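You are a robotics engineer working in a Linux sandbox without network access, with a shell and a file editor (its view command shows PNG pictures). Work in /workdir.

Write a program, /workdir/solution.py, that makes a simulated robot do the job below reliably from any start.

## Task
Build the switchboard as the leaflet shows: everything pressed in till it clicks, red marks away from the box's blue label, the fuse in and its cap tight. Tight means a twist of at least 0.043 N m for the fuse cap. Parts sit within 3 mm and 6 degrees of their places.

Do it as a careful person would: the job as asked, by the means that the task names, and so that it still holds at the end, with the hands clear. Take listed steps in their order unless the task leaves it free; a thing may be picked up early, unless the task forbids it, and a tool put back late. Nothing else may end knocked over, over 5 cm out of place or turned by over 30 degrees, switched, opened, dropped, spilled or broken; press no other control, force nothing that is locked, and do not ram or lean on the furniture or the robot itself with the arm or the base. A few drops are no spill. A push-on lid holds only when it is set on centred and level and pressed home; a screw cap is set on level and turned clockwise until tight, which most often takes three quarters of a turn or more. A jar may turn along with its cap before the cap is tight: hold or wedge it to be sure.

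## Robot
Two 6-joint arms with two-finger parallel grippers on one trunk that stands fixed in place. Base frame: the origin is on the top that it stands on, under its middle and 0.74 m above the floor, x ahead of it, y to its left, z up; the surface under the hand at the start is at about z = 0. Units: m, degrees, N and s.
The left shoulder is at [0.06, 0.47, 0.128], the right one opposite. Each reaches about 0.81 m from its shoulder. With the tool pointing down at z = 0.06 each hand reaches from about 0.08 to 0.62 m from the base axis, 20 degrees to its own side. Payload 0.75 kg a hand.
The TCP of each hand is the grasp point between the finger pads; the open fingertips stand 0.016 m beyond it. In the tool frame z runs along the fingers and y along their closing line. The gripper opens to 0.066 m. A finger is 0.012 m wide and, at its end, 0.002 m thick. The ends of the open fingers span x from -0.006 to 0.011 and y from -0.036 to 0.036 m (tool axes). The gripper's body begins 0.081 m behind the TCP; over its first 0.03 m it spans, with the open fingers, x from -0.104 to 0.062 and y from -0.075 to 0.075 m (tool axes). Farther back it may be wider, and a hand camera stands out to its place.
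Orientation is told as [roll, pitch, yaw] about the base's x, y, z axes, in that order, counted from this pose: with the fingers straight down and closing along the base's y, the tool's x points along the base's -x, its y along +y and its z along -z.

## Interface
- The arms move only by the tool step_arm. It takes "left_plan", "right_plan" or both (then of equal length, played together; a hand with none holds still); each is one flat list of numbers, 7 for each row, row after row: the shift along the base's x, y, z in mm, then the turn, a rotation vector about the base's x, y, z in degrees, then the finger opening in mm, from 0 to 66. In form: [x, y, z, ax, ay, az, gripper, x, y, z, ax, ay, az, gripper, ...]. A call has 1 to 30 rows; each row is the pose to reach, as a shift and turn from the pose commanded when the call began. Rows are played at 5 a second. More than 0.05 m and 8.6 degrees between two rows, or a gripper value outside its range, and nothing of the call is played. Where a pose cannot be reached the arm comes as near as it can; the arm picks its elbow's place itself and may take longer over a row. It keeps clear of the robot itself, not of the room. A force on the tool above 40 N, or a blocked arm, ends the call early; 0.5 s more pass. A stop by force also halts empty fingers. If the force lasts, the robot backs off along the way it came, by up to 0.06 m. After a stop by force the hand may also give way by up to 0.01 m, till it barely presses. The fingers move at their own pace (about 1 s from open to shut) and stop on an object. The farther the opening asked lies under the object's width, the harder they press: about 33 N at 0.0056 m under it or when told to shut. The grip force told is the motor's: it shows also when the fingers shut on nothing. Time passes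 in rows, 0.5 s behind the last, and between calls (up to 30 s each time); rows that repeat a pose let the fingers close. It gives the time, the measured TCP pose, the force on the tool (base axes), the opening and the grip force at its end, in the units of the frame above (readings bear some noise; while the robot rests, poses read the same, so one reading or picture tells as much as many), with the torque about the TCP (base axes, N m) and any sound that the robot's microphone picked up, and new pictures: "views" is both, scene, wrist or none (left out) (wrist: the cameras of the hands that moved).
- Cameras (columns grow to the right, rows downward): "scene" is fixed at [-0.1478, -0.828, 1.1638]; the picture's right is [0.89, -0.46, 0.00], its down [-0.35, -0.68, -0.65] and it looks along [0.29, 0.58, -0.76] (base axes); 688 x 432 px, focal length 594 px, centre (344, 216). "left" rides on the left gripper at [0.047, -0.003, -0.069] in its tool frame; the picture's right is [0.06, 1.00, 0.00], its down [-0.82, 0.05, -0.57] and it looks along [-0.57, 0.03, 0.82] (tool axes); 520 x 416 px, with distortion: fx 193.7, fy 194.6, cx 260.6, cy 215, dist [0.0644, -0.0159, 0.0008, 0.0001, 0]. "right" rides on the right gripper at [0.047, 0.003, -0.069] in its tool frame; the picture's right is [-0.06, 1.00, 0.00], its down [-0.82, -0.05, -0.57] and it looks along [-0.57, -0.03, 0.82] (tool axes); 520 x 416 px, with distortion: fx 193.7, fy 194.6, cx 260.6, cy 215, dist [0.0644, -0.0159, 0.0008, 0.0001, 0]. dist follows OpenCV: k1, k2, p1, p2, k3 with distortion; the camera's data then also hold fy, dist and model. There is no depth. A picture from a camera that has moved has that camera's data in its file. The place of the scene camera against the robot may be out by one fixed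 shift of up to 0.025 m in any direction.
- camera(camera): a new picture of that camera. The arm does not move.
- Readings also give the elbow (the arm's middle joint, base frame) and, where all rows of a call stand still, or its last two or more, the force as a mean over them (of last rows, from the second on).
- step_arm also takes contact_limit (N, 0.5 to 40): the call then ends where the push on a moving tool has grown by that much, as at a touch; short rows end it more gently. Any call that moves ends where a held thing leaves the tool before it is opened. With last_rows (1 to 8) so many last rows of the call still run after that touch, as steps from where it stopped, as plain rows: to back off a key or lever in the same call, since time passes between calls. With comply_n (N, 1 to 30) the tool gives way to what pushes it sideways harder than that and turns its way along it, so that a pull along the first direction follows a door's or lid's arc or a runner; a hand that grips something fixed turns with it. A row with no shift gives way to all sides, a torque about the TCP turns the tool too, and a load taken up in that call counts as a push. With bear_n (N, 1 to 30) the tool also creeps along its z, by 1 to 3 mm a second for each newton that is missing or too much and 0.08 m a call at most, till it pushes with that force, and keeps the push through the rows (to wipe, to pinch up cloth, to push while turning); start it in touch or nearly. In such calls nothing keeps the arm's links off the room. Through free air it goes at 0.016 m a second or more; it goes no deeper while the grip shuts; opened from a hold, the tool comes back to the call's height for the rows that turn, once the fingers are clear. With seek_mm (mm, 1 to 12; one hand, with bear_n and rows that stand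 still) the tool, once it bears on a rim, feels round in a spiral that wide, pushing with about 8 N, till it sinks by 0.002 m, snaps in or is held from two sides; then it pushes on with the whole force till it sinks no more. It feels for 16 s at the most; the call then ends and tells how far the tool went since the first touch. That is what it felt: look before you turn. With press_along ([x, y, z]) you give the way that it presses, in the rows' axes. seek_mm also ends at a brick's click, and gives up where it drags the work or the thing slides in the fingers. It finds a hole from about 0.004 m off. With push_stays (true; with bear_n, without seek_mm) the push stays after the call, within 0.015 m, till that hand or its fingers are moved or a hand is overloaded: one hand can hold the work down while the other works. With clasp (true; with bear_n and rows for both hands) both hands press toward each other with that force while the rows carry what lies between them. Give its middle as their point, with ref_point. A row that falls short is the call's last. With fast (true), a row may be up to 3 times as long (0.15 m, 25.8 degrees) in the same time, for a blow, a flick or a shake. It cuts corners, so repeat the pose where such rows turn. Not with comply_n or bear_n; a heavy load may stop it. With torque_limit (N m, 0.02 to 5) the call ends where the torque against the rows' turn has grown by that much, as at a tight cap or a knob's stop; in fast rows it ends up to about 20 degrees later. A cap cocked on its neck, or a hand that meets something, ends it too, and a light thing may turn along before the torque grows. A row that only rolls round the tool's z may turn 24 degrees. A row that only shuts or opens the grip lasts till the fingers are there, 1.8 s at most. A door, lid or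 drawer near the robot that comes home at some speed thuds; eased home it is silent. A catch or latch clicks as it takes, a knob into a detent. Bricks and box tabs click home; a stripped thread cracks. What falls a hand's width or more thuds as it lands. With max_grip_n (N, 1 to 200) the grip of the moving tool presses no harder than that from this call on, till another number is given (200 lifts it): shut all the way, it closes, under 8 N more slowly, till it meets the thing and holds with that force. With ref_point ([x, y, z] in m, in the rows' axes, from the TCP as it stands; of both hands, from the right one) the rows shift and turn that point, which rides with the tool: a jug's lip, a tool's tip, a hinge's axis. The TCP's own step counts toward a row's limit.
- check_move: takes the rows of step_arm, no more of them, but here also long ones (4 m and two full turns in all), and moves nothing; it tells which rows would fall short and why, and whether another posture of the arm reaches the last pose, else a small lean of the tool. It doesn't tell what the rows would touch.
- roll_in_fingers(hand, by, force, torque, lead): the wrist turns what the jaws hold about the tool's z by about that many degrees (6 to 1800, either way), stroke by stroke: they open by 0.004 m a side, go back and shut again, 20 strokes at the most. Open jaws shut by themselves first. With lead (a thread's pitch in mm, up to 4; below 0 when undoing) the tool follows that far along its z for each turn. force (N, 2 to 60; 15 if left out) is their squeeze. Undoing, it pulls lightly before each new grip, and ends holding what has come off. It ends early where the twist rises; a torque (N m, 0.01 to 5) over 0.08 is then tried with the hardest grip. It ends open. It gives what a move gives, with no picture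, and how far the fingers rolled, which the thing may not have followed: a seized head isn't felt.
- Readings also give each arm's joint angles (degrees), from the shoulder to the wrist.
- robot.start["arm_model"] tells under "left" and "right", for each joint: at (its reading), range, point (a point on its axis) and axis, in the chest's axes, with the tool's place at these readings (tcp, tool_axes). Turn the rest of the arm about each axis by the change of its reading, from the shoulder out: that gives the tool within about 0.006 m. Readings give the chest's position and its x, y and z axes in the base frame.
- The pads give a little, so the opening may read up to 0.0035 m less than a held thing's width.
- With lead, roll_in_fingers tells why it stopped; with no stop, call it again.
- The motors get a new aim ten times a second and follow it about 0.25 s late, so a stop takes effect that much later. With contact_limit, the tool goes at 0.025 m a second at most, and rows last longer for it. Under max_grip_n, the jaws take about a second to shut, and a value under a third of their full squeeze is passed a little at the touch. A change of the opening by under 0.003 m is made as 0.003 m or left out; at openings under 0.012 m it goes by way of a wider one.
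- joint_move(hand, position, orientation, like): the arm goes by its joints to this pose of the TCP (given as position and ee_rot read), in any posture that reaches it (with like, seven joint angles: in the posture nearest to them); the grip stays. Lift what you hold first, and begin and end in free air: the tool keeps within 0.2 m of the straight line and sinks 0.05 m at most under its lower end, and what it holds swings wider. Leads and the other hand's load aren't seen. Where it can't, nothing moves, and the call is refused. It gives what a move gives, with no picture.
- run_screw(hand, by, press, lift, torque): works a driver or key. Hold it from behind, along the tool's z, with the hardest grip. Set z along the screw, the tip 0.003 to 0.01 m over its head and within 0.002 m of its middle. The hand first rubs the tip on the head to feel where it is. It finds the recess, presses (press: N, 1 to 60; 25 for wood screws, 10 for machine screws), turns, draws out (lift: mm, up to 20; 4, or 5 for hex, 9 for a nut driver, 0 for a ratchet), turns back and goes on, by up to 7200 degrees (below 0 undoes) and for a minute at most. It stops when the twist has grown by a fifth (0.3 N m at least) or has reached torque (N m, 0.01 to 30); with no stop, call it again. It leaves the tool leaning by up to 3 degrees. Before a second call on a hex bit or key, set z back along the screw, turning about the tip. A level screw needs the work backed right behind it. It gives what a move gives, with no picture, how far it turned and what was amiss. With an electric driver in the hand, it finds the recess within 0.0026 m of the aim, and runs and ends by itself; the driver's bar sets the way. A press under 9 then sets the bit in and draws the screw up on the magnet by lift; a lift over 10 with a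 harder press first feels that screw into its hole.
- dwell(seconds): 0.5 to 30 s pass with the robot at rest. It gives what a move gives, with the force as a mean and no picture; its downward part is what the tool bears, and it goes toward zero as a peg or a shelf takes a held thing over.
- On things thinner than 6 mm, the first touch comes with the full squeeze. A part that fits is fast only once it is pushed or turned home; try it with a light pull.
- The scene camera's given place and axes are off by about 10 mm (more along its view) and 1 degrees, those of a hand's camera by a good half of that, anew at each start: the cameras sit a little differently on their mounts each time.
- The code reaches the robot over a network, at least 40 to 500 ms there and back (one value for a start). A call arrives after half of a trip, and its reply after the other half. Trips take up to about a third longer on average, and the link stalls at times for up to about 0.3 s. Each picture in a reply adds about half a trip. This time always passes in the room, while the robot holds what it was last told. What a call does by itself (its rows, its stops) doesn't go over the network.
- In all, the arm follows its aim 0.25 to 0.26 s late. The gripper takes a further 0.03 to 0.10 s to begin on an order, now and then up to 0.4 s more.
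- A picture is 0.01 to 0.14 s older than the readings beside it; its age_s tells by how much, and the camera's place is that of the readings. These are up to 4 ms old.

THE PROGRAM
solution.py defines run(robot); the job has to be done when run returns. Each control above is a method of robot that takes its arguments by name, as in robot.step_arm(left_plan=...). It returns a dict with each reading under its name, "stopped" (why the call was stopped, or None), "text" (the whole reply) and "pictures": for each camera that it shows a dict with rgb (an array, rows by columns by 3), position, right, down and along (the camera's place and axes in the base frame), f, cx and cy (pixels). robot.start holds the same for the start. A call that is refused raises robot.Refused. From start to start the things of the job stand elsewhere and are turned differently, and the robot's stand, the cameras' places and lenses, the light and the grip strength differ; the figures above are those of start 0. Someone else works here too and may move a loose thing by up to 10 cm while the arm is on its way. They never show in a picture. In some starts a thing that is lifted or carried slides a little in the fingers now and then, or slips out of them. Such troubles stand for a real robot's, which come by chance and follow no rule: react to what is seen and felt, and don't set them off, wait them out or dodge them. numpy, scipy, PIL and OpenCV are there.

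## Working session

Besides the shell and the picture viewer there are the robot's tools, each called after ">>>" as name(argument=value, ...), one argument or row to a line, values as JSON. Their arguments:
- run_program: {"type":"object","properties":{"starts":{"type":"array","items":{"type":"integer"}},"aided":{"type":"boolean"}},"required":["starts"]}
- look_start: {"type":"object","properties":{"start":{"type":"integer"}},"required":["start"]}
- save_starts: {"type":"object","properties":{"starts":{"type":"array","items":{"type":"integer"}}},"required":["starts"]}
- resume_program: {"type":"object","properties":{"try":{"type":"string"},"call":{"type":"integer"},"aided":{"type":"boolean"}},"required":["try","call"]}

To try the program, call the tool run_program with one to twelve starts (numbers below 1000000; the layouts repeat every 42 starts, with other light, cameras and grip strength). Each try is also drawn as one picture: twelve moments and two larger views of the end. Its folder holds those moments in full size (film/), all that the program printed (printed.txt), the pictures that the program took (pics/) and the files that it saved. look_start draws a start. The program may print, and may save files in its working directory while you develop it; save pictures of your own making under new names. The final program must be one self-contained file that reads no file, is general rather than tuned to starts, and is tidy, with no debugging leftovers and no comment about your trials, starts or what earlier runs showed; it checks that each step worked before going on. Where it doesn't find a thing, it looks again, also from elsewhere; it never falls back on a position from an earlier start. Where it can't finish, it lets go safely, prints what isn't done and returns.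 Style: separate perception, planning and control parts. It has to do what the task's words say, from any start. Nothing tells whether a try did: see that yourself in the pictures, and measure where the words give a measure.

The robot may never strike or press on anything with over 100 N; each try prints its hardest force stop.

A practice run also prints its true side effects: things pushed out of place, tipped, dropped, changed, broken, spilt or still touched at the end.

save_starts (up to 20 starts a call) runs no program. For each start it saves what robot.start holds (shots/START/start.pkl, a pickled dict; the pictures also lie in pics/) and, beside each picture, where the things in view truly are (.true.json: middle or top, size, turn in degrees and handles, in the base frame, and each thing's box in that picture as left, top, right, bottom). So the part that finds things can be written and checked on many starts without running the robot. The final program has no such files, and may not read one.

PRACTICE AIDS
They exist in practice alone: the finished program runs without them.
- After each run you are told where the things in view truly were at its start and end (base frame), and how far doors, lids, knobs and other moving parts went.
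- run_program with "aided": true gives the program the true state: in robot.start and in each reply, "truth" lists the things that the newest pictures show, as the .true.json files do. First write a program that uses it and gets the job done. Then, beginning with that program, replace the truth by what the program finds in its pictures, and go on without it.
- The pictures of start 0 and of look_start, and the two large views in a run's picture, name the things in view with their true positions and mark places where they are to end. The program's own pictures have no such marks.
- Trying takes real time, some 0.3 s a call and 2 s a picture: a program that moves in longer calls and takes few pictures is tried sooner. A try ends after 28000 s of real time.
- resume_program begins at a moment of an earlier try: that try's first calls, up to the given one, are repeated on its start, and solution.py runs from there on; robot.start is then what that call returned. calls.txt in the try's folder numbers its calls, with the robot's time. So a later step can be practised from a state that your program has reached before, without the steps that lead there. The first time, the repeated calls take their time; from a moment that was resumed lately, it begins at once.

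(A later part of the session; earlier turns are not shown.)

```bash
cd /workdir; cat src/30_vision.py
```

```text
# ======================================================================================================
# Perception: single pictures
# ======================================================================================================

TABLE_COLOUR = np.array(PAINT['table'][1], float)
# How far a pixel's class (columns) speaks for the class that is expected there (rows).
SUPPORT = np.array([[1.0, -0.5, -0.3, -0.5, -1.0, -1.0, -1.0],
                    [-1.0, 1.0, -0.6, 0.0, -0.6, -0.6, -0.6],
                    [-1.0, -0.4, 1.0, 0.8, -0.2, -0.6, -0.6],
                    [-1.0, 0.1, 0.0, 1.0, -0.6, -0.6, -0.6],
                    [-1.0, -0.2, 0.0, -0.6, 1.0, 0.3, -0.6],
                    [-1.0, -0.3, -0.3, -0.3, 0.3, 3.0, -0.6],
                    [-0.3, -0.6, -0.3, -0.6, -0.6, -0.6, 1.5]], np.float32)


class View:
    """A hand camera's picture, white-balanced on the table, with the arm's readings beside it."""

    def __init__(self, picture, hand, joints, opening):
        self.hand, self.joints, self.opening = hand, joints, opening
        self.focal = np.array([picture['f'], picture.get('fy', picture['f'])])
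        self.centre = np.array([picture['cx'], picture['cy']])
        self.lens = np.array(picture.get('dist', np.zeros(5)), float)
        raw = picture['rgb'].astype(np.float32) + 1
        self.size = np.array(raw.shape[1::-1])
        red, green, blue = cv2.resize(raw, None, fx=0.25, fy=0.25, interpolation=cv2.INTER_AREA).reshape(-1, 3).T
        table = (green > 1.17 * red) & (green > 0.96 * blue) & (green < 1.25 * blue) & (green > 45)
        seen = np.median([red[table], green[table], blue[table]], 1) if table.mean() > 0.02 else TABLE_COLOUR
        self.image = raw * (TABLE_COLOUR / seen).astype(np.float32)
        self.labels = classify(self.image)
        self.hidden = np.zeros(raw.shape[:2], bool)

    def project(self, points):
        """Pixels of points in the camera's frame."""
        x, y = np.moveaxis(points[..., :2] / np.maximum(points[..., 2:], 1e-3), -1, 0)
        r2 = np.minimum(x * x + y * y, 3.5)
        k1, k2, p1, p2 = self.lens[:4]
        gain = 1 + r2 * (k1 + r2 * k2)
        return np.stack([x * gain + 2 * p1 * x * y + p2 * (r2 + 2 * x * x),
                         y * gain + 2 * p2 * x * y + p1 * (r2 + 2 * y * y)], -1) * self.focal + self.centre

    def rays(self, pixels):
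        rays = np.ones(np.shape(pixels)[:-1] + (3,))
        rays[..., :2] = (pixels - self.centre) / self.focal
        for _ in range(4):
            rays[..., :2] += (pixels - self.project(rays)) / self.focal / 1.05
        return rays

    def sample(self, pixels):
        return cv2.remap(self.image, pixels.astype(np.float32), None, cv2.INTER_LINEAR,
                         borderMode=cv2.BORDER_REPLICATE)

    def label_at(self, points, labels=None):
        """The class that shows where these points of the camera's frame lie; -1 where the picture doesn't tell."""
        pixels = np.rint(self.project(points)).astype(int)
        inside = (points[..., 2] > 10) & ((pixels > 2) & (pixels < self.size - 3)).all(-1)
        column, row = np.moveaxis(pixels * inside[..., None], -1, 0)
        return np.where(inside & ~self.hidden[row, column], (self.labels if labels is None else labels)[row, column], -1)

    def hide_fingers(self, mount):
        mask = np.zeros(self.hidden.shape, np.uint8)
        edge = np.array([TIP_FRONT + EDGE_FRONT * back for back in (42, 30, 15, 0)]
                        + [TIP_REAR + EDGE_REAR * back for back in (0, 25, 50, 65)]) + self.opening / 2 * Y
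        for side in both(1):
            pixels = self.project(apply(inverse(mount), edge * (1, side, 1)))
            out, bottom = self.centre[0] + side * self.size[0], 2 * self.size[1]
            outline = [(out, pixels[0, 1] - 12), pixels[0] - (0, 6), *pixels[1:], (pixels[-1, 0], bottom), (out, bottom)]
            cv2.fillPoly(mask, [np.rint(outline).astype(np.int32)], 1)
        self.hidden = cv2.dilate(mask, np.ones((7, 7), np.uint8)) > 0


def classify(image):
    """The class of each pixel, from its brightness and hue against the table's."""
    red, green, blue = np.log(cv2.GaussianBlur(image, (0, 0), 0.7) / TABLE_COLOUR.astype(np.float32)).transpose(2, 0, 1)
    light, rosy, bluish = (red + green + blue) / 3, red - green, blue - green
    labels = np.full(light.shape, TABLE, np.int8)
    labels[(rosy > 0.11) & (light > -0.2)] = WHITE
    labels[light > 0.42] = WHITE
    labels[(rosy > 0.08) & (bluish > 0.14) & (light < 0.35)] = SLATE
    labels[(light < -0.7) | ((light < -0.33) & (rosy > 0.11))] = DARK
    labels[(rosy > 0.15) & (bluish < -0.2) & (light > -0.8)] = WARM
    labels[(rosy > 0.62) & (bluish > -0.25) & (light > -0.8)] = RED
    labels[(rosy < -0.25) & (bluish < -0.2) & (light > -0.8)] = GREEN
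    return labels


def render(scene, rays):
    """What the rays meet of the (shape, pose in the camera's frame) pairs: depth, item, class and normal."""
    depth, item = np.full(len(rays), np.inf), np.full(len(rays), -1)
    label, colour, normal = np.full(len(rays), TABLE), np.tile(TABLE_COLOUR, (len(rays), 1)), np.zeros((len(rays), 3))
    directions = unit(rays)
    for index, (shape, pose) in enumerate(scene):
        middle = apply(pose, shape.middle)
        near = np.flatnonzero(middle @ middle - (directions @ middle) ** 2 < shape.radius ** 2)
        if len(near):
            far, solid, facing = shape.cast(inverse(pose)[:3, 3], rays[near] @ pose[:3, :3])
            front = far < depth[near]
            hit = near[front]
            depth[hit], item[hit], normal[hit] = far[front], index, facing[front] @ pose[:3, :3].T
            label[hit], colour[hit] = shape.classes[solid[front]], shape.colours[solid[front]]
    return depth, item, label, colour, normal


def edge_normals(view, points, steps):
    """Pixels of edge points, the edges' normals there, and the steps' lengths in pixels."""
    pixels = view.project(points)
    along = (view.project(points + 0.05 * steps) - pixels) / 0.05
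    return pixels, unit(along)[:, ::-1] * (-1, 1), norm(along)


def visible_edges(view, shape, pose, others, up):
    """The edge points that should show, and the change of colour expected across each."""
    toward = inverse(pose)[:3, 3] - shape.points
    index = np.flatnonzero(((shape.sides * toward[:, None]).sum(-1) > 0).any(1))
    index = index[view.label_at(apply(pose, shape.points[index])) >= 0]
    points = apply(pose, shape.points[index])
    normals = edge_normals(view, points, shape.steps[index] @ pose[:3, :3].T)[1]
    across = np.c_[normals / view.focal, np.zeros(len(index))]
    rays = np.concatenate([points / points[:, 2:] + reach * across for reach in (0.15, -0.15, 1.2, -1.2)])
    depth, item, _, colour, facing = render([(shape, pose), *others], rays)
    colour[item >= 0] *= 0.68 + 0.32 * (facing[item >= 0] @ up)[:, None]
    depth, colour = depth.reshape(4, -1)[:2] - points[:, 2], colour.reshape(4, -1, 3)
    contrast = colour[0] - colour[1]
    good = (np.abs(depth).min(0) < 1) & (depth.min(0) > -1.5) & (norm(contrast) > 25)
    good &= norm(colour[2] - colour[3] - contrast) < 0.5 * norm(contrast)
    return index[good], contrast[good]


def edge_profiles(view, pixels, normals, contrast, reach):
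    """How much of the expected change of colour is found at each offset along the normals."""
    offsets = np.arange(-reach - 1, reach + 1.01, 0.5)
    line = pixels[:, None] + offsets[:, None] * normals[:, None]
    colours = sum(view.sample(line + aside * normals[:, None, ::-1] * (1, -1)) for aside in (-1, 0, 1)) / 3
    change = np.einsum('ijk,ik->ij', colours[:, 4:] - colours[:, :-4], contrast)
    return offsets[2:-2], change / (contrast ** 2).sum(1)[:, None]


def nearest_peaks(offsets, strength, expected, spread):
    """The offset and strength of each profile's best peak near where it is expected."""
    peak = np.zeros(strength.shape, bool)
    peak[:, 1:-1] = (strength[:, 1:-1] >= strength[:, :-2]) & (strength[:, 1:-1] > strength[:, 2:])
    worth = peak * strength * np.exp(-0.5 * ((offsets - np.reshape(expected, (-1, 1))) / spread) ** 2)
    rows, best = np.arange(len(worth)), np.clip(worth.argmax(1), 1, len(offsets) - 2)
    before, top, after = (strength[rows, best + k] for k in (-1, 0, 1))
    fine = np.clip((before - after) / np.minimum(before - 2 * top + after, -1e-6), -1, 1)
    return offsets[best] + 0.25 * fine, np.where(worth[rows, best] > 0, top, 0)


class EdgeFit:
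    """A shape's pose in the camera's frame, fitted to a picture's edges from a guess and its covariance.

    score is the share of its edges that were found; information and pull are the normal equations of the
    picture alone, for a small change of the fitted pose.
    """

    def __init__(self, view, shape, guess, covariance, others, up):
        self.pose, self.score, self.length = guess, 0.0, 0.0
        self.information, self.pull = np.zeros((6, 6)), np.zeros(6)
        prior, scatter = np.linalg.inv(covariance), np.linalg.cholesky(covariance)
        random, reach = np.random.default_rng(0), None
        for _ in range(5):
            index, contrast = visible_edges(view, shape, self.pose, others, up)
            if len(index) < 8:
                self.score = self.length = 0.0
                return
            points = shape.points[index]
            pixels, normals, lengths = edge_normals(view, apply(self.pose, points),
                                                    shape.steps[index] @ self.pose[:3, :3].T)
            nudged = view.project(apply(self.pose @ twist(1e-4 * np.eye(6)), points))
            slope = ((nudged - pixels) * normals).sum(-1).T / 1e-4
            if reach is None:
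                doubt = np.percentile(norm(slope @ scatter), 80)
                reach = np.clip(2.5 * doubt, 3, 36)
            offsets, strength = edge_profiles(view, pixels, normals, contrast, int(reach))
            change = np.zeros(6)
            if reach > 4:
                tries = random.normal(size=(3000, 6)) @ scatter.T * min(1, reach / 2.5 / doubt)
                tries[0] = 0
                some = random.permutation(len(index))[:200]
                smooth = cv2.GaussianBlur(np.clip(strength[some], -0.1, 0.5), (0, 0), reach / 4, sigmaY=0.01)
                smooth[:, [0, -1]] = 0
                cell = np.clip(np.rint(2 * (slope[some] @ tries.T - offsets[0])).astype(int), 0, len(offsets) - 1)
                change = tries[np.take_along_axis(smooth, cell, 1).sum(0).argmax()]
            gone, share = untwist(inverse(guess) @ self.pose), np.minimum(lengths / 3, 1)
            for spread in (4, 3, 2, 1.5) if reach > 4 else (2, 1.5, 1, 1):
                found, height = nearest_peaks(offsets, strength, slope @ change, spread)
                weight = share * np.clip(height / 0.25, 0, 1) ** 2 / (1 + (2 * (found - slope @ change) / spread) ** 2) ** 2
                weight *= 5 / (1 + weight.sum() / 150)
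                self.information = slope.T @ (slope * weight[:, None])
                change = np.linalg.solve(self.information + prior, slope.T @ (weight * found) - prior @ gone)
            miss = found - slope @ change
            self.pose, self.pull = self.pose @ twist(change), slope.T @ (weight * miss)
            self.score = np.average((height > 0.12) & (np.abs(miss) < 0.9), weights=lengths)
            self.length = lengths.sum()
            if reach <= 3 and np.percentile(np.abs(slope @ change), 90) < 0.7:
                return
            reach = max(3, reach / 2.2)


def find_mount(views):
    """The camera's true pose on its hand, from the outline of the fingers at several openings."""
    nominal, edges = CAMERA_MOUNT[views[0].hand], []
    for first, last, count in ((TIP_FRONT + 32 * EDGE_FRONT, TIP_FRONT, 24), (TIP_FRONT, TIP_REAR, 6),
                               (TIP_REAR, TIP_REAR + 45 * EDGE_REAR, 30)):
        edges += [(first + (last - first) * k / (count + 3), unit(last - first)) for k in range(2, count + 2)]
    points, steps = np.swapaxes(edges, 0, 1)
    steps = np.concatenate([steps, steps * (-1, 1, -1)])
    points = [np.concatenate([(points + view.opening / 2 * Y) * (1, side, 1) for side in (1, -1)]) for view in views]

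    def mounted(error):
        return shift(error[..., :3]) @ nominal @ twist(error * (0, 0, 0, DEG, DEG, DEG))

    def outline(error):
        back = inverse(mounted(error))
        return [edge_normals(view, apply(back, p), steps @ back[:3, :3].T)[:2] for view, p in zip(views, points)]

    tries = np.pad(lattice(*[np.arange(-20, 21, 2)] * 3), ((0, 0), (0, 3)))
    worth = np.zeros(len(tries))
    for view, p, (_, normals) in zip(views, points, outline(np.zeros(6))):
        light = np.minimum(np.log(cv2.GaussianBlur(view.image.mean(2), (0, 0), 2.5)), np.log(90))
        pixels = view.project(apply(inverse(mounted(tries)), p[::2]))
        outer, inner = (cv2.remap(light, (pixels + s * normals[::2]).astype(np.float32), None, cv2.INTER_LINEAR,
                                  borderMode=cv2.BORDER_REPLICATE) for s in (4, -4))
        worth += (outer - inner).sum(1)
    error = tries[worth.argmax()]
    for spread in (4, 3, 2, 1.5):
        marks = []
        for view, (pixels, normals) in zip(views, outline(error)):
            found, height = nearest_peaks(*edge_profiles(view, pixels, normals, np.full((len(pixels), 3), 50.0), 8), 0, spread)
            marks.append((pixels + found[:, None] * normals, normals, np.clip(height / 0.3, 0, 1)))

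        def misses(trial):
            return np.concatenate([((pixels - mark) * normals).sum(1) * weight
                                   for (pixels, _), (mark, normals, weight) in zip(outline(trial), marks)]
                                  + [trial / (10, 10, 10, 1.2, 1.2, 1.2)])
        result = least_squares(misses, error, loss='cauchy', f_scale=0.15 * spread, max_nfev=12)
        error = result.x
    sharp = np.concatenate([weight for _, _, weight in marks]) > 0.5
    return mounted(error), np.mean(sharp & (np.abs(result.fun[:-6]) < 0.6))


def match_template(view, labels, camera, shape, rest, seed, span):
    """The pose near a seed, resting so on the table, that explains the most pixels, and the area it explains."""
    corners = apply(rest, shape.corners)
    height, radius = corners[:, 2].max() * 0.85, norm(corners[:, :2]).max()
    cell = max(1.2, radius / 22)
    slant = norm(seed[:2] - camera[:2, 3]) / max(camera[2, 3] - height, 20)
    inner = int((radius + height * min(slant, 1.5)) / cell) + 1
    outer = inner + int(span / cell) + 1
    steps = np.arange(-outer, outer + 1) * cell
    ground = lattice(steps + seed[0], steps + seed[1], [height]).reshape(len(steps), len(steps), 3)
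    seen = view.label_at(apply(inverse(camera), ground), labels)
    evidence = {c: np.where(seen < 0, np.float32(-0.1), SUPPORT[c, seen]) for c in set(shape.classes)}
    core = slice(outer - inner, outer + inner + 1)
    rays = ground[core, core].reshape(-1, 3) - camera[:3, 3]
    near = np.flatnonzero(norm(np.cross(unit(rays), np.r_[seed[:2], height / 2] - camera[:3, 3])) < shape.radius + 4)
    turns = shape.turns if rest[2, 2] > 0.99 else 1
    best = (-np.inf, None)
    for yaw in np.arange(0, 2 * np.pi / turns, min(15 * DEG, 7 / radius)):
        pose = planar(seed[0], seed[1], yaw) @ rest
        depth, solid, _ = shape.cast(apply(inverse(pose), camera[:3, 3]), rays[near] @ pose[:3, :3])
        template = np.full(len(rays), -1)
        template[near] = np.where(np.isfinite(depth), shape.classes[solid], -1)
        template = template.reshape(2 * inner + 1, -1)
        worth = sum(cv2.matchTemplate(e, (template == c).astype(np.float32), cv2.TM_CCORR) for c, e in evidence.items())
        if worth.max() * cell ** 2 > best[0]:
            offset = (np.array(np.unravel_index(worth.argmax(), worth.shape)) - (outer - inner)) * cell
            best = worth.max() * cell ** 2, shift(np.r_[offset, 0]) @ pose
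    return best


def window(view, shape, pose, margin):
    """The pixels round a shape, thinned out where there are many, and the size of their grid."""
    corners = apply(pose, shape.corners)
    if corners[:, 2].max() < 15:
        return np.zeros((0, 2), int), (0, 0), 1
    pixels = view.project(corners[corners[:, 2] >= 15])
    low = np.maximum(pixels.min(0) - margin, 0).astype(int)
    high = np.minimum(pixels.max(0) + margin + 1, view.size).astype(int)
    step = 1 + int(np.sqrt(np.prod(np.maximum(high - low, 0))) / 90)
    columns, rows = (np.arange(a, b, step) for a, b in zip(low, high))
    return lattice(rows, columns)[:, ::-1].astype(int), (len(rows), len(columns)), step


class Likeness:
    """How well the pixels' classes bear out a shape at a pose, among other shapes.

    shown: the share of it that is in view; inside: the share of that which has the right class; bare: the
    share that shows the table instead; around: the share of its surround that shows the table or the others.
    """

    def __init__(self, view, shape, pose, others):
        self.shown = self.inside = self.bare = self.around = self.area = 0.0
        pixels, size, step = window(view, shape, pose, 6)
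        if not len(pixels):
            return
        rays = view.rays(pixels)
        _, item, expected, _, _ = render([(shape, pose), *others], rays)
        whole = render([(shape, pose)], rays)[1] == 0
        seen, free = view.labels[pixels[:, 1], pixels[:, 0]], ~view.hidden[pixels[:, 1], pixels[:, 0]]
        mine = (item == 0) & free
        ring = ndimage.binary_dilation(whole.reshape(size), iterations=max(2, 5 // step))
        ring = (ring & ~ndimage.binary_dilation(whole.reshape(size))).ravel() & free
        if mine.any() and ring.any():
            framed = view.project(apply(pose, shape.points))
            self.shown = mine.sum() / whole.sum() * ((framed > 0) & (framed < view.size)).all(1).mean()
            self.inside, self.bare = np.mean(SUPPORT[expected[mine], seen[mine]] > 0.5), np.mean(seen[mine] == TABLE)
            self.around = np.mean((seen[ring] == TABLE) | (item[ring] > 0))
            self.area = mine.sum() * step ** 2


def variant_support(view, variants, others):
    """For each of several (shape, pose) pairs with one outline, how well its markings match the picture."""
    pixels, size, step = window(view, *variants[0], 4)
    rays = view.rays(pixels)
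    drawn = [render([variant], rays) for variant in variants]
    telling = np.all([depth < np.inf for depth, *_ in drawn], 0)
    telling &= (drawn[0][0] < render(others, rays)[0]) & ~view.hidden[pixels[:, 1], pixels[:, 0]]
    telling = ndimage.binary_erosion(telling.reshape(size))
    if telling.sum() < 20:
        return np.zeros(len(variants))

    def detail(colours, blur):
        colours = colours.reshape(*size, 3).astype(np.float32)
        logs = np.log(cv2.GaussianBlur(colours, (0, 0), blur) + 15)[telling]
        return logs - np.median(logs, 0)
    seen = detail(view.image[pixels[:, 1], pixels[:, 0]], 0.6)
    misses = [detail(colour, 0.6 + 0.5 / step) - seen for _, _, _, colour, _ in drawn]
    costs = [0.5 * miss.mean(1) ** 2 + 6 * miss.var(1) for miss in misses]
    return -8 * step ** 2 * np.minimum(costs, 0.5).sum(1)
```

```bash
cd /workdir; cat src/35_world.py
```

```text
# ======================================================================================================
# Perception: the map of the things, and the arms' errors
# ======================================================================================================

def spread(shifts, turns):
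    """A covariance from standard deviations in mm and degrees."""
    return np.diag(np.r_[np.broadcast_to(shifts, 3), np.broadcast_to(turns, 3) * DEG] ** 2.0)


def turned(covariance, rotation):
    """A covariance in its parent's axes, told in those of a frame that is turned so."""
    both_parts = np.kron(np.eye(2), rotation[:3, :3].T)
    return both_parts @ covariance @ both_parts.T


# An arm's errors: its joints' zeros, the flex of joints 2 to 5, the pose of its base and that of its hand.
ARM_DOUBT = np.r_[np.array([1.2, 1.2, 1, 2.2, 2.2, 3, 0.12, 0.12, 0.4, 0.4]) * DEG,
                  5, 5, 4, np.full(3, 0.9 * DEG), 0.8, 0.5, 0.8, np.full(3, 0.3 * DEG)]
ARM_DRIFT = np.r_[np.array([0.01, 0.01, 0.01, 0.02, 0.02, 0.02]) * DEG, np.zeros(4), 0.05, 0.05, 0.05, np.zeros(9)]
HAND_OFFSET = np.array([0.9, 0, 0.6, 0, -0.2 * DEG, 0])
PICTURE_NOISE = spread(0.15, 0.07)

# Kinds that share an outline, and into how many turns about its axis such a part fits it.
LOOKALIKES = {kind: (kinds, turns) for kinds, turns in ((NARROW, 2), (WIDE, 4), (('knob',), 18), (('box',), 2))
              for kind in kinds}
# What a patch of colour may be: its classes, its height, its least and greatest area, and the kinds.
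CLUES = [((WHITE,), 22, 110, 4200, ('fuse holder', 'socket')), ((WARM,), 10, 500, 3800, ('frame', 'block')),
         ((DARK, SLATE, RED), 12, 170, 1300, ('knob', 'fuse cap')), ((WHITE,), 4, 50, 330, ('fuse',))]


class Thing:
    """A part. Its pose is told from its parent: the table (None), another thing, or a hand."""

    def __init__(self, kind, cells):
        self.kind, self.cells = kind, cells
        self.pose, self.parent, self.sightings, self.seen_in = np.eye(4), None, 0, None
        kinds, turns = LOOKALIKES.get(kind, ((kind,), 1))
        self.kinds, self.votes = kinds, np.zeros((len(kinds), turns))

    @property
    def shape(self):
        return SHAPES[self.kind]

    @property
    def kind_margin(self):
        best = np.sort(self.votes.max(1))
        return best[-1] - best[-2] if len(best) > 1 else np.inf

    @property
    def turn_margin(self):
        votes = self.votes[self.kinds.index(self.kind)]
        return np.inf if self.shape.turns > 1 else votes[0] - votes[len(votes) // 4 or 1:len(votes) * 3 // 4 + 1].max()


class World:
    """One Kalman filter over the arms' errors and the things' poses, fed by the hand cameras."""

    def __init__(self):
        count = len(ARM_DOUBT)
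        self.errors = {hand: np.r_[np.zeros(count - 6), HAND_OFFSET] for hand in HANDS}
        self.arm_cells = {hand: np.arange(count) + count * k for k, hand in enumerate(HANDS)}
        self.covariance = np.diag(np.tile(ARM_DOUBT, 2) ** 2)
        self.mounts, self.things, self.box = dict(CAMERA_MOUNT), [], None

    def hand_pose(self, hand, joints, errors=None):
        """Where the hand truly is at these joint readings."""
        errors = self.errors[hand] if errors is None else errors
        flex = np.zeros(errors.shape[:-1] + (6,))
        flex[..., 1:5] = errors[..., 6:10]
        pose = chain(hand, joints + errors[..., :6] + flex * gravity_load(hand, joints))[0]
        return self._base(hand, errors) @ pose @ twist(errors[..., 16:])

    def joints_for(self, hand, poses):
        """The joint readings at which the hand is truly at these poses."""
        errors = self.errors[hand]
        joints = solve_joints(hand, inverse(self._base(hand, errors)) @ poses @ inverse(twist(errors[16:]))) - errors[:6]
        return joints - np.r_[0, errors[6:10], 0] * gravity_load(hand, joints)

    @staticmethod
    def _base(hand, errors):
        return shift(SHOULDER[hand]) @ twist(errors[..., 10:16]) @ shift(-SHOULDER[hand])

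    def camera(self, view):
        return self.hand_pose(view.hand, view.joints) @ self.mounts[view.hand]

    def pose_of(self, thing):
        """The pose on the table of a thing that isn't held."""
        return thing.pose if thing.parent is None else self.pose_of(thing.parent) @ thing.pose

    def standing(self):
        return [thing for thing in self.things if thing.parent not in HANDS]

    def add(self, kind, pose, covariance=None, parent=None):
        taken = {thing.cells[0] for thing in self.things}
        first = next(cell for cell in itertools.count(2 * len(ARM_DOUBT), 6) if cell not in taken)
        self.covariance = np.pad(self.covariance, (0, max(0, first + 6 - len(self.covariance))))
        thing = Thing(kind, np.arange(first, first + 6))
        self.things.append(thing)
        self.put(thing, pose, covariance, parent)
        return thing

    def put(self, thing, pose, covariance=None, parent=None):
        """Starts a thing's pose anew. The covariance is in the parent's axes; by default it lies on the table."""
        if covariance is None:
            covariance = spread((25, 25, 0.25), (0.4, 0.4, 25))
        thing.pose, thing.parent = pose, parent
        self.covariance[thing.cells] = self.covariance[:, thing.cells] = 0
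        self.loosen(thing, covariance)

    def loosen(self, thing, covariance):
        self.covariance[np.ix_(thing.cells, thing.cells)] += turned(covariance, thing.pose)

    def remove(self, thing):
        self.things = [other for other in self.things if thing not in (other, other.parent)]

    def forget_certainty(self):
        """Keeps the estimates but not the trust in them, so that the first pictures can be weighed again."""
        self.covariance[:] = 0
        for cells in self.arm_cells.values():
            self.covariance[cells, cells] = ARM_DOUBT ** 2
        self.put(self.box, self.box.pose, spread((25, 25, 0.05), (0.03, 0.03, 10)))

    def in_camera(self, view, thing):
        if thing.parent == view.hand:
            return inverse(self.mounts[view.hand]) @ thing.pose
        return inverse(self.camera(view)) @ self.pose_of(thing)

    def scene(self, view, without=()):
        """The things as (shape, pose in the camera's frame) pairs."""
        back = inverse(self.camera(view))
        return [(thing.shape, self.in_camera(view, thing) if thing.parent == view.hand else back @ self.pose_of(thing))
                for thing in self.things if thing not in without and thing.parent in (view.hand, None, *self.things)]

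    def _sensitivity(self, view, thing, seen):
        """How a thing's pose in the camera's frame goes with the filter's state, and the noise beside that."""
        slope = np.zeros((6, len(self.covariance)))
        slope[:, thing.cells] = np.eye(6)
        distance = norm(apply(seen, thing.shape.middle))
        blur, sight = distance / view.focal[0], unit(apply(seen, thing.shape.middle)) @ seen[:3, :3]
        noise = spread(0.05 + 0.15 * blur, (0.04 + 0.25 * blur) / thing.shape.radius / DEG)
        noise[:3, :3] += np.outer(sight, sight) * (0.25 * blur * distance / thing.shape.radius) ** 2
        if thing.parent not in HANDS:
            if thing.parent is not None:
                slope[:, thing.parent.cells] = adjoint(inverse(thing.pose))
            errors = self.errors[view.hand]
            nudged = self.hand_pose(view.hand, view.joints, errors + 1e-5 * np.eye(len(errors)))
            moves = untwist(inverse(self.hand_pose(view.hand, view.joints)) @ nudged).T / 1e-5
            lever = adjoint(inverse(self.mounts[view.hand] @ seen))
            slope[:, self.arm_cells[view.hand]] = -lever @ moves
            noise += lever @ PICTURE_NOISE @ lever.T
        return slope, noise

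    def _correct(self, view, thing, fit):
        expected = self.in_camera(view, thing)
        slope, noise = self._sensitivity(view, thing, expected)
        shared = self.covariance @ slope.T
        gain = np.linalg.inv(np.eye(6) + fit.information @ (slope @ shared + noise))
        change = shared @ gain @ (fit.information @ untwist(inverse(expected) @ fit.pose) + fit.pull)
        self.covariance -= shared @ gain @ fit.information @ shared.T
        self.covariance = (self.covariance + self.covariance.T) / 2
        for hand, cells in self.arm_cells.items():
            self.errors[hand] = self.errors[hand] + change[cells]
        for other in self.things:
            other.pose = other.pose @ twist(change[other.cells])
        thing.sightings, thing.seen_in = thing.sightings + 1, view

    def _vote(self, view, thing, fit, others):
        """Weighs the kinds and turns that a thing may have, and takes over the best."""
        turns = thing.votes.shape[1]
        if thing.votes.size == 1 or min(thing.kind_margin, thing.turn_margin) > 150:
            return
        spins = planar(0, 0, np.arange(turns) * 2 * np.pi / turns)
        variants = [(SHAPES[kind], fit.pose @ spin) for kind in thing.kinds for spin in spins]
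        thing.votes += variant_support(view, variants, others).reshape(thing.votes.shape)
        now = thing.votes[thing.kinds.index(thing.kind), 0]
        kind, spin = np.unravel_index(thing.votes.argmax(), thing.votes.shape)
        if thing.votes.max() > now + 0.5 and thing.parent is None:
            thing.kind, thing.votes = thing.kinds[kind], np.roll(thing.votes, -spin, 1)
            thing.pose = thing.pose @ spins[spin]
            change = adjoint(inverse(spins[spin]))
            self.covariance[thing.cells] = change @ self.covariance[thing.cells]
            self.covariance[:, thing.cells] = self.covariance[:, thing.cells] @ change.T
            return spins[spin]

    def measure(self, view, thing, guess=None, search=None):
        """Fits a thing where it is expected, or at a guess. Where that holds, the filter learns from it."""
        others, up = self.scene(view, [thing]), self.camera(view)[2, :3]
        if guess is None:
            guess = self.in_camera(view, thing)
        if search is None:
            slope, noise = self._sensitivity(view, thing, guess)
            search = slope @ self.covariance @ slope.T + 2 * noise
        fit = EdgeFit(view, thing.shape, guess, search, others, up)
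        if fit.score > 0.3:
            spin = self._vote(view, thing, fit, others) if thing.parent is None else None
            if spin is not None:
                nearby = turned(spread(1, (1, 1, 8 if thing.kind == 'knob' else 1)), np.eye(3))
                fit = EdgeFit(view, thing.shape, fit.pose @ spin, nearby, others, up)
        likeness = Likeness(view, thing.shape, fit.pose, others)
        found = fit.score > 0.45 and likeness.inside > 0.5 and fit.score + likeness.inside > 1.15 and fit.length > 25
        note('   measure', thing.kind, found, 'score', fit.score, 'len', int(fit.length), 'in', likeness.inside, 'shown', likeness.shown, 'd', untwist(inverse(self.in_camera(view, thing)) @ fit.pose) / [1, 1, 1, DEG, DEG, DEG]) if VERBOSE or not found else 0  #D
        if found:
            self._correct(view, thing, fit)
        return found

    def prepare(self, view):
        view.hide_fingers(self.mounts[view.hand])
        cells = self.arm_cells[view.hand]
        self.covariance[cells, cells] += ARM_DRIFT ** 2

    def sweep(self, view, reach=420, thorough=False):
        """Checks all loose things in a picture, drops those that are gone and adds those that are new."""
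        doubted = []
        for thing in sorted(self.things, key=lambda thing: -thing.shape.radius):
            if thing.parent is not None or thing not in self.things:
                continue
            seen = self.in_camera(view, thing)
            if norm(seen[:3, 3]) > reach + 2 * thing.shape.radius or seen[2, 3] < 0:
                continue
            likeness = Likeness(view, thing.shape, seen, self.scene(view, [thing]))
            if likeness.shown > (0.25 if thing.shape.radius > 60 else 0.7) and not self.measure(view, thing):
                if thing is not self.box and likeness.bare > 0.55:
                    note('  gone', thing.kind, thing.pose[:3, 3])  #D
                    self.remove(thing)
                elif thing is not self.box:
                    doubted.append(thing)
        self.discover(view, doubted, reach, thorough)

    def unexplained(self, view, without=()):
        """The pixels' classes, with -1 where a known thing or a finger shows."""
        mask = np.zeros(view.labels.shape, np.uint8)
        for shape, pose in self.scene(view, without):
            for corners in shape.solids:
                corners = apply(pose, corners)
                if corners[:, 2].min() > 10:
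                    cv2.fillConvexPoly(mask, cv2.convexHull(np.rint(view.project(corners)).astype(np.int32)), 1)
        return np.where((cv2.dilate(mask, np.ones((5, 5), np.uint8)) > 0) | view.hidden, -1, view.labels)

    def patches(self, view, labels, classes, height, reach):
        """The patches of these classes on the table: each one's middle, area and share of table round it."""
        camera = self.camera(view)
        mask = cv2.morphologyEx(np.isin(labels, classes).astype(np.uint8), cv2.MORPH_OPEN, np.ones((2, 2), np.uint8))
        numbers = ndimage.label(mask)[0]
        for number, area in enumerate(ndimage.find_objects(numbers), 1):
            area = tuple(slice(max(part.start - 6, 0), part.stop + 6) for part in area)
            patch = numbers[area] == number
            if patch.sum() < 25:
                continue
            rays = view.rays(np.argwhere(patch)[:, ::-1] + (area[1].start, area[0].start)) @ camera[:3, :3].T
            depth = (camera[2, 3] - height) / np.maximum(-rays[:, 2], 0.05)
            middle = np.average(camera[:3, 3] + rays * depth[:, None], axis=0, weights=depth ** 3)
            ring = labels[area][ndimage.binary_dilation(patch, iterations=5) & ~patch]
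            distance = norm(middle - camera[:3, 3])
            if distance < min(reach, 2.2 * (camera[2, 3] - height)) and -90 < middle[0] < 740:
                yield middle, (depth ** 3).sum() / (camera[2, 3] - height) / view.focal.prod(), np.mean(ring <= TABLE)

    def discover(self, view, doubted, reach, thorough):
        labels = self.unexplained(view, doubted)
        for classes, height, least, most, kinds in CLUES[:None if thorough else -1]:
            for seed, area, free in list(self.patches(view, labels, classes, height, reach)):
                if not least < area < most or free < 0.25 or min(norm(seed[:2] - base) - r for base, r in FEET) < 0:
                    continue
                camera = self.camera(view)
                options = [match_template(view, labels, camera, SHAPES[kind], rest, seed, 8 + SHAPES[kind].radius / 2)
                           + (kind,) for kind in kinds for rest in likely_rests(kind, thorough)]
                options.sort(key=lambda option: -option[0])
                for worth, pose, kind in options[:2]:
                    if worth > max(0.5 * least, 0.75 * options[0][0]) and self._adopt(view, kind, pose, doubted):
                        labels = self.unexplained(view, doubted)
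                        break

    def _adopt(self, view, kind, pose, doubted):
        """Takes a guessed thing into the map if its edges and colours bear it out."""
        camera, shape, others = self.camera(view), SHAPES[kind], self.scene(view, doubted)
        search = turned(spread((2.5, 2.5, 1.5), (0.7, 0.7, 170 / shape.radius)), pose)
        fit = EdgeFit(view, shape, inverse(camera) @ pose, search, others, camera[2, :3])
        likeness = Likeness(view, shape, fit.pose, others)
        middle = apply(camera @ fit.pose, shape.middle)
        clashes = [thing for thing in self.standing() if thing.kind != 'frame' != kind
                   and thing.shape.distance(apply(inverse(self.pose_of(thing)), middle)) < 3
                   or thing.kind == 'frame' == kind and norm(self.pose_of(thing)[:3, 3] - middle) < 40]
        good = (fit.score > 0.5 and likeness.inside > 0.55 and fit.score + likeness.inside > 1.3
                and likeness.around > 0.6 and likeness.shown > (0.55 if kind == 'frame' else 0.85))
        note('  adopt?', kind, good, middle.round(), 'score', fit.score, 'in', likeness.inside, 'around', likeness.around, 'shown', likeness.shown, len(clashes)) if VERBOSE or good else 0  #D
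        if not good or any(thing not in doubted for thing in clashes):
            return False
        for thing in clashes:
            self.remove(thing)
        thing = self.add(kind, pose)
        if not self.measure(view, thing, fit.pose, search / 4):
            self.remove(thing)
            return False
        return True

    def find_box(self, view):
        """The best fit of the box to the greatest patch of its plate's colour, as (worth, pose), or None."""
        labels = np.where(view.hidden, -1, view.labels)
        patches = [patch for patch in self.patches(view, labels, (SLATE,), PLATE_TOP, 600)
                   if 4000 < patch[1] < 35000 and 60 < patch[0][0] < 600]
        if patches:
            seed = max(patches, key=lambda patch: patch[1])[0]
            return match_template(view, labels, self.camera(view), SHAPES['box'], np.eye(4), seed, 50)

    def fix_box(self, view, pose):
        """Fits the box from a rough pose in this picture. Neighbouring fits are tried, as its slots repeat."""
        camera, shape = self.camera(view), SHAPES['box']
        others = self.scene(view, [thing for thing in self.things if self.box in (thing, thing.parent)])
        search = spread((5, 5, 8), (3, 3, 3))
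        fits = [EdgeFit(view, shape, inverse(camera) @ pose @ planar(x, 0, yaw), search, others, camera[2, :3])
                for x, yaw in ((0, 0), (-12, 0), (12, 0), (0, np.pi))[:3 if self.box else 4]]
        best = max(fits, key=lambda fit: fit.score)
        note('  fix_box', [round(float(f.score), 2) for f in fits])  #D
        if best.score < 0.55:
            return False
        if self.box is None:
            flat = camera @ best.pose
            self.box = self.add('box', planar(*flat[:2, 3], heading(flat[:, 0])), spread((40, 40, 0.05), (0.03, 0.03, 15)))
        return self.measure(view, self.box, best.pose, spread(1, 0.5))


FEET = [(np.zeros(2), 55)] + [(SHOULDER[hand][:2], 100) for hand in HANDS]


def likely_rests(kind, thorough):
    """The ways of resting that look different: those in which parts are laid out, or all."""
    rests = SHAPES[kind].rests
    if kind == 'fuse':
        return rests[1:]
    if len(rests) == 6:
        return [rests[k] for k in ((0, 1, 3, 5) if thorough else (0, 1) if kind in NARROW else (0,))]
    return rests[:2 if thorough else 1]


def learn_world(world, views):
    """Finds the box, learns the arms' errors from it, and then maps the other things."""
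    for view in views:
        world.prepare(view)
    guesses = [(*guess, view) for view in views for guess in [world.find_box(view)] if guess]
    guesses.sort(key=lambda guess: -guess[0])
    good = []
    for worth, pose, view in guesses:
        if world.box is not None:
            if sum(other.hand == view.hand for other in good) > 1:
                pose = world.box.pose
            else:
                pose = world.find_box(view)[1]
                pose = pose @ planar(0, 0, np.pi * (pose[:3, 0] @ world.box.pose[:3, 0] < 0))
                if norm(pose[:3, 3] - world.box.pose[:3, 3]) > 110 or pose[:3, 0] @ world.box.pose[:3, 0] < 0.9:
                    continue
        if worth > 6000 and world.fix_box(view, pose):
            good.append(view)
    if {view.hand for view in good} != set(HANDS):
        return False
    seen = [world.in_camera(view, world.box) for view in good]
    world.forget_certainty()
    for view, guess in zip(good, seen):
        world.measure(view, world.box, guess, spread(2, 1))
    return True
```

```bash
cd /workdir; cat src/50_control.py dev/devtail.py dev/off.py dev/x_survey.py dev/t13.py dev/build.py
```

```text
# ======================================================================================================
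# Control
# ======================================================================================================

FRICTION_BAND = np.array([0.12, 0.58, 0.4, 0.12, 0.17, 0.18]) * DEG
SAG = np.array([0, 0.11, 0.11, 0.9, 0.6, 0]) * DEG


class Arm:
    """Moves one arm by its joint readings, and makes up for the friction and sag of its joints."""

    def __init__(self, robot, hand):
        self.robot, self.hand, self.reply = robot, hand, robot.start
        self.jaws, self.lag, self.band = OPEN, np.zeros(6), FRICTION_BAND.copy()
        self.command = self.aim(self.joints, 0)

    def reading(self, name):
        return np.array(self.reply[f'{self.hand}_{name}'], float)

    @property
    def pose(self):
        rotation = Rotation.from_euler('xyz', self.reading('ee_rot'), degrees=True).as_matrix()
        return rigid(rotation @ DOWN, 1000 * self.reading('position'))

    @property
    def joints(self):
        return solve_joints(self.hand, self.pose)

    @property
    def opening(self):
        return 1000 * float(self.reading('opening'))

    def aim(self, joints, way):
        """The pose to command so that the joints, moving these ways, come to these angles."""
        return chain(self.hand, joints - SAG * gravity_load(self.hand, joints) + self.lag + way * self.band)[0]

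    def rows(self, poses):
        turns = rotvec(poses[:, :3, :3] @ self.command[:3, :3].T) / DEG
        return np.c_[poses[:, :3, 3] - self.command[:3, 3], turns, np.full(len(poses), self.jaws)].ravel().tolist()

    def play(self, poses, **options):
        """Commands these poses one after the other, and tells whether all of them were played."""
        rows, last = [], self.command
        for pose in poses:
            gap = untwist(inverse(last) @ pose)
            count = int(max(norm(gap[:3]) / 45, norm(gap[3:]) / (8.2 * DEG))) + 1
            rows.extend(blend(last, pose, np.arange(1, count + 1) / count))
            last = pose
        rows = np.array(rows)
        while len(rows):
            near = norm(rotvec(rows[:30, :3, :3] @ self.command[:3, :3].T)) < 150 * DEG
            count = len(near) if near.all() else near.argmin()
            self.reply = self.robot.step_arm(**{f'{self.hand}_plan': self.rows(rows[:count])}, **options)
            if self.reply['stopped'] or 'out of reach' in self.reply['text']:
                note('stop', self.hand, extra(self.reply))  #D
                self.command = self.pose
                return False
            self.command, rows = rows[count - 1], rows[count:]
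        return True

    def follow(self, path, **options):
        """Takes the joints along a path of angles, and leaves them at rest in the middle of their friction."""
        path, before = np.array(path), self.joints
        steps = np.diff(np.vstack([before, path]), axis=0)
        ways = np.sign(steps) * (np.abs(steps) > 0.03 * DEG / len(path))
        poses = list(self.aim(path, ways))
        if not self.play(poses + [poses[-1]] * 2 + [self.aim(path[-1], 0)], **options):
            return False
        short = np.clip(path[-1] - self.joints, -1.5 * DEG, 1.5 * DEG)
        self.lag += 0.4 * short * np.abs(ways[-1])
        self.band = np.clip(self.band + 0.1 * short * ways[-1] * (0.3, 1, 1, 0, 0, 0),
                            0.7 * FRICTION_BAND, 1.5 * FRICTION_BAND)
        return True

    def set_jaws(self, opening, **options):
        self.jaws = float(np.clip(opening, 0, OPEN))
        self.play([self.command] * 2, **options)

    def view(self):
        self.play([self.command], views='wrist')
        return View(self.reply['pictures'][self.hand], self.hand, self.joints, self.opening)
# ---------------- development only ----------------
import pickle, time as _time, os as _os, traceback as _tb
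np.set_printoptions(suppress=True, linewidth=200, precision=2)
cv2.setNumThreads(1)
_LOG = []
_T0 = _time.process_time()
def note(*a):
    with open('notes.txt', 'a') as f: print(f'[{DEV.n} p{DEV.pics}]', *[f'{x:.2f}' if isinstance(x, (float, np.floating)) else x for x in a], file=f)
def extra(r):
    return ' | '.join(l for l in r['text'].split('\n') if not l.startswith(('left_', 'right_', 'chest', 'time_s', 'left joints', 'right joints')))[:400]
class DEV:
    n = 0; pics = 0; truth = []
class Tap:
    def __init__(s, robot):
        s._r = robot; s.start = robot.start; s.Refused = robot.Refused; DEV.truth = robot.start.get('truth', [])
        _LOG.append(('start', {}, s._slim(robot.start)))
    def _slim(s, r):
        r = dict(r)
        if r.get('pictures'): r['pictures'] = {k: {**v, 'rgb': cv2.imencode('.png', np.ascontiguousarray(v['rgb']), [cv2.IMWRITE_PNG_COMPRESSION, 1])[1]} for k, v in r['pictures'].items()}
        return r
    def __getattr__(s, name):
        def call(**kw):
            r = getattr(s._r, name)(**kw); DEV.n += 1; DEV.pics += len(r.get('pictures') or {})
            if 'truth' in r and r.get('pictures'): DEV.truth = r['truth']
            _LOG.append((name, kw, s._slim(r))); return r
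        return call
_run = run
def run(robot):
    try: _run(Tap(robot))
    except Exception: note('CRASH', _tb.format_exc()); print(_tb.format_exc()[-900:])
    finally:
        note('cpu', _time.process_time() - _T0); pickle.dump(_LOG, open('log.pkl', 'wb'))
VERBOSE = False
import os; os.environ['OMP_NUM_THREADS']=os.environ['OPENBLAS_NUM_THREADS']='1'
import glob,pickle,sys,time
exec('\n\n'.join(open(f).read() for f in sorted(glob.glob('/workdir/src/[0-9]*.py'))))
from mont import mont
np.set_printoptions(suppress=True,linewidth=200,precision=2)
def note(*a): print(*[f'{x:.2f}' if isinstance(x,(float,np.floating)) else x for x in a])
def rd(r,h): return rigid(Rotation.from_euler('xyz',r[h+'_ee_rot'],degrees=True).as_matrix()@DOWN,np.array(r[h+'_position'])*1000)
def load(run): return pickle.load(open(glob.glob(f'/workdir/runs/{run}*/log.pkl')[0] if '_' not in run else f'/workdir/runs/{run}/log.pkl','rb'))
def mkview(r,h):
    p=dict(r['pictures'][h]); p['rgb']=cv2.imdecode(p['rgb'],1); v=View(p,h,solve_joints(h,rd(r,h)),r[h+'_opening']*1000); v.truth=r.get('truth'); return v
def views(L): return [mkview(r,h) for n,k,r in L[1:] for h in r.get('pictures') or {} if h!='scene']
PAL=np.array([(90,120,90),(255,255,255),(0,0,0),(220,140,90),(0,190,240),(0,0,255),(0,255,0)],np.uint8)
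def bgr(v): return (255*np.clip(v.image[:,:,::-1]/220,0,1)**.8).astype(np.uint8)
def lab(v): return np.where(v.hidden[...,None],np.uint8(60),PAL[v.labels])
VERBOSE=False
NAME={'switchboard box':'box','cartridge fuse':'fuse','switch module':'switch','socket module':'socket','fuse holder module':'fuse holder','pilot light module':'pilot light','bell push module':'bell push','fan regulator module':'regulator','regulator knob':'knob','fuse cap':'fuse cap','cover frame':'frame','fuse block':'block'}
def alltruth(L):
    T={}
    for n,k,r in L:
        for t in r.get('truth',[]):
            if t['name'] in NAME: T[(NAME[t['name']],tuple(t['centre']))]=t
    return [(k[0],np.array(k[1])*1000,t) for k,t in T.items()]
def overlay(w,v,scale=2,things=None):
    img=cv2.resize(bgr(v),None,fx=scale,fy=scale,interpolation=cv2.INTER_CUBIC)
    for t in things or w.things:
        if t.parent in HANDS and t.parent!=v.hand: continue
        M=w.in_camera(v,t); i,_=visible_edges(v,t.shape,M,w.scene(v,[t]),w.camera(v)[2,:3])
        for p in v.project(apply(M,t.shape.points[i])): cv2.circle(img,tuple(int(x) for x in ((p+.5)*scale-.5)*8),6,(0,255,255),-1,cv2.LINE_AA,3)
    return img

def survey_poses(hand):
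    s=SIDE[hand]
    rings=[(215,0,(20,95) if s>0 else (-25,35,100)),(400,0,(75,40,5) if s>0 else (75,40,5,-25)),(470,20,(15,40,62) if s>0 else (-5,20,42,62))]
    for r,lean,azs in rings:
        for az in azs:
            yield shift(SHOULDER[hand]*(1,1,0))@planar(0,0,-s*az*DEG)@rigid(turn(-lean*DEG*Y)@DOWN,(r,0,240))
def run(robot):
    arms={h:Arm(robot,h) for h in HANDS}
    def go(a,T):
        q0,q1=a.joints,solve_joints(a.hand,T); n=int(abs(q1-q0).max()/(3*DEG))+1
        a.follow(q0+(q1-q0)*np.arange(1,n+1)[:,None]/n)
    park={h:shift(SHOULDER[h]*(1,1,0))@rigid(DOWN,(230,0,290)) for h in HANDS}
    for h,a in arms.items():
        V=[]
        for g in (22,44,66): a.set_jaws(g); V.append(a.view())
        m,q=find_mount(V); note(h,untwist(inverse(CAMERA_MOUNT[h])@m)*[1,1,1,57,57,57],q)
        go(a,park[h])
    for h,a in arms.items():
        for T in survey_poses(h): go(a,T); a.view()
        go(a,park[h])
exec(open('/workdir/dev/off.py').read())
VERBOSE=len(sys.argv)==2
_n=note
if not VERBOSE: note=lambda *a:0
for run in sys.argv[1:]:
    L=load(run); V=views(L); w=World(); t0=time.time()
    for h in HANDS: w.mounts[h]=find_mount([v for v in V[:6] if v.hand==h])[0]
    S=V[6:]; ok=learn_world(w,S); t1=time.time()
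    for k,v in enumerate(S): note('view',k); w.sweep(v)
    print(run,ok,'t',round(t1-t0,1),round(time.time()-t1,1),'n',len(w.things)); T=alltruth(L); o=[]
    for t in w.things:
        c=apply(t.pose,t.shape.middle); k,cc,tt=min(T,key=lambda u:norm(u[1]-c)+5*(u[0]=='fuse'))
        dy=(heading(t.pose[:,1])/DEG-90-tt['yaw']+180/t.shape.turns)%(360/t.shape.turns)-180/t.shape.turns
        o.append(f"{t.kind[:6]}{'' if k==t.kind else '!='+k} {norm((c-cc)[:2]):.0f}mm {dy:.0f}d n{t.sightings} k{min(t.kind_margin,999):.0f} t{min(t.turn_margin,999) if t.votes.size>1 else 0:.0f}")
    print('   ','; '.join(o))
import glob,sys
def source(dev=True,job=None):
    fs=sorted(glob.glob('/workdir/src/[0-9]*.py')); t='\n\n'.join(open(f).read() for f in fs)
    if not dev: return ''.join(l for l in t.splitlines(True) if not l.rstrip().endswith('#D'))
    return "import os; os.environ['OMP_NUM_THREADS']=os.environ['OPENBLAS_NUM_THREADS']='1'\n"+t+(open(job).read() if job else '')+'\n'+open('/workdir/dev/devtail.py').read()
if __name__=='__main__':
    a=sys.argv[1:]; t=source(a[:1]!=['final'],a[0] if a and a[0]!='final' else None); compile(t,'solution.py','exec'); open('/workdir/solution.py','w').write(t); print(t.count('\n'),'lines')
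```

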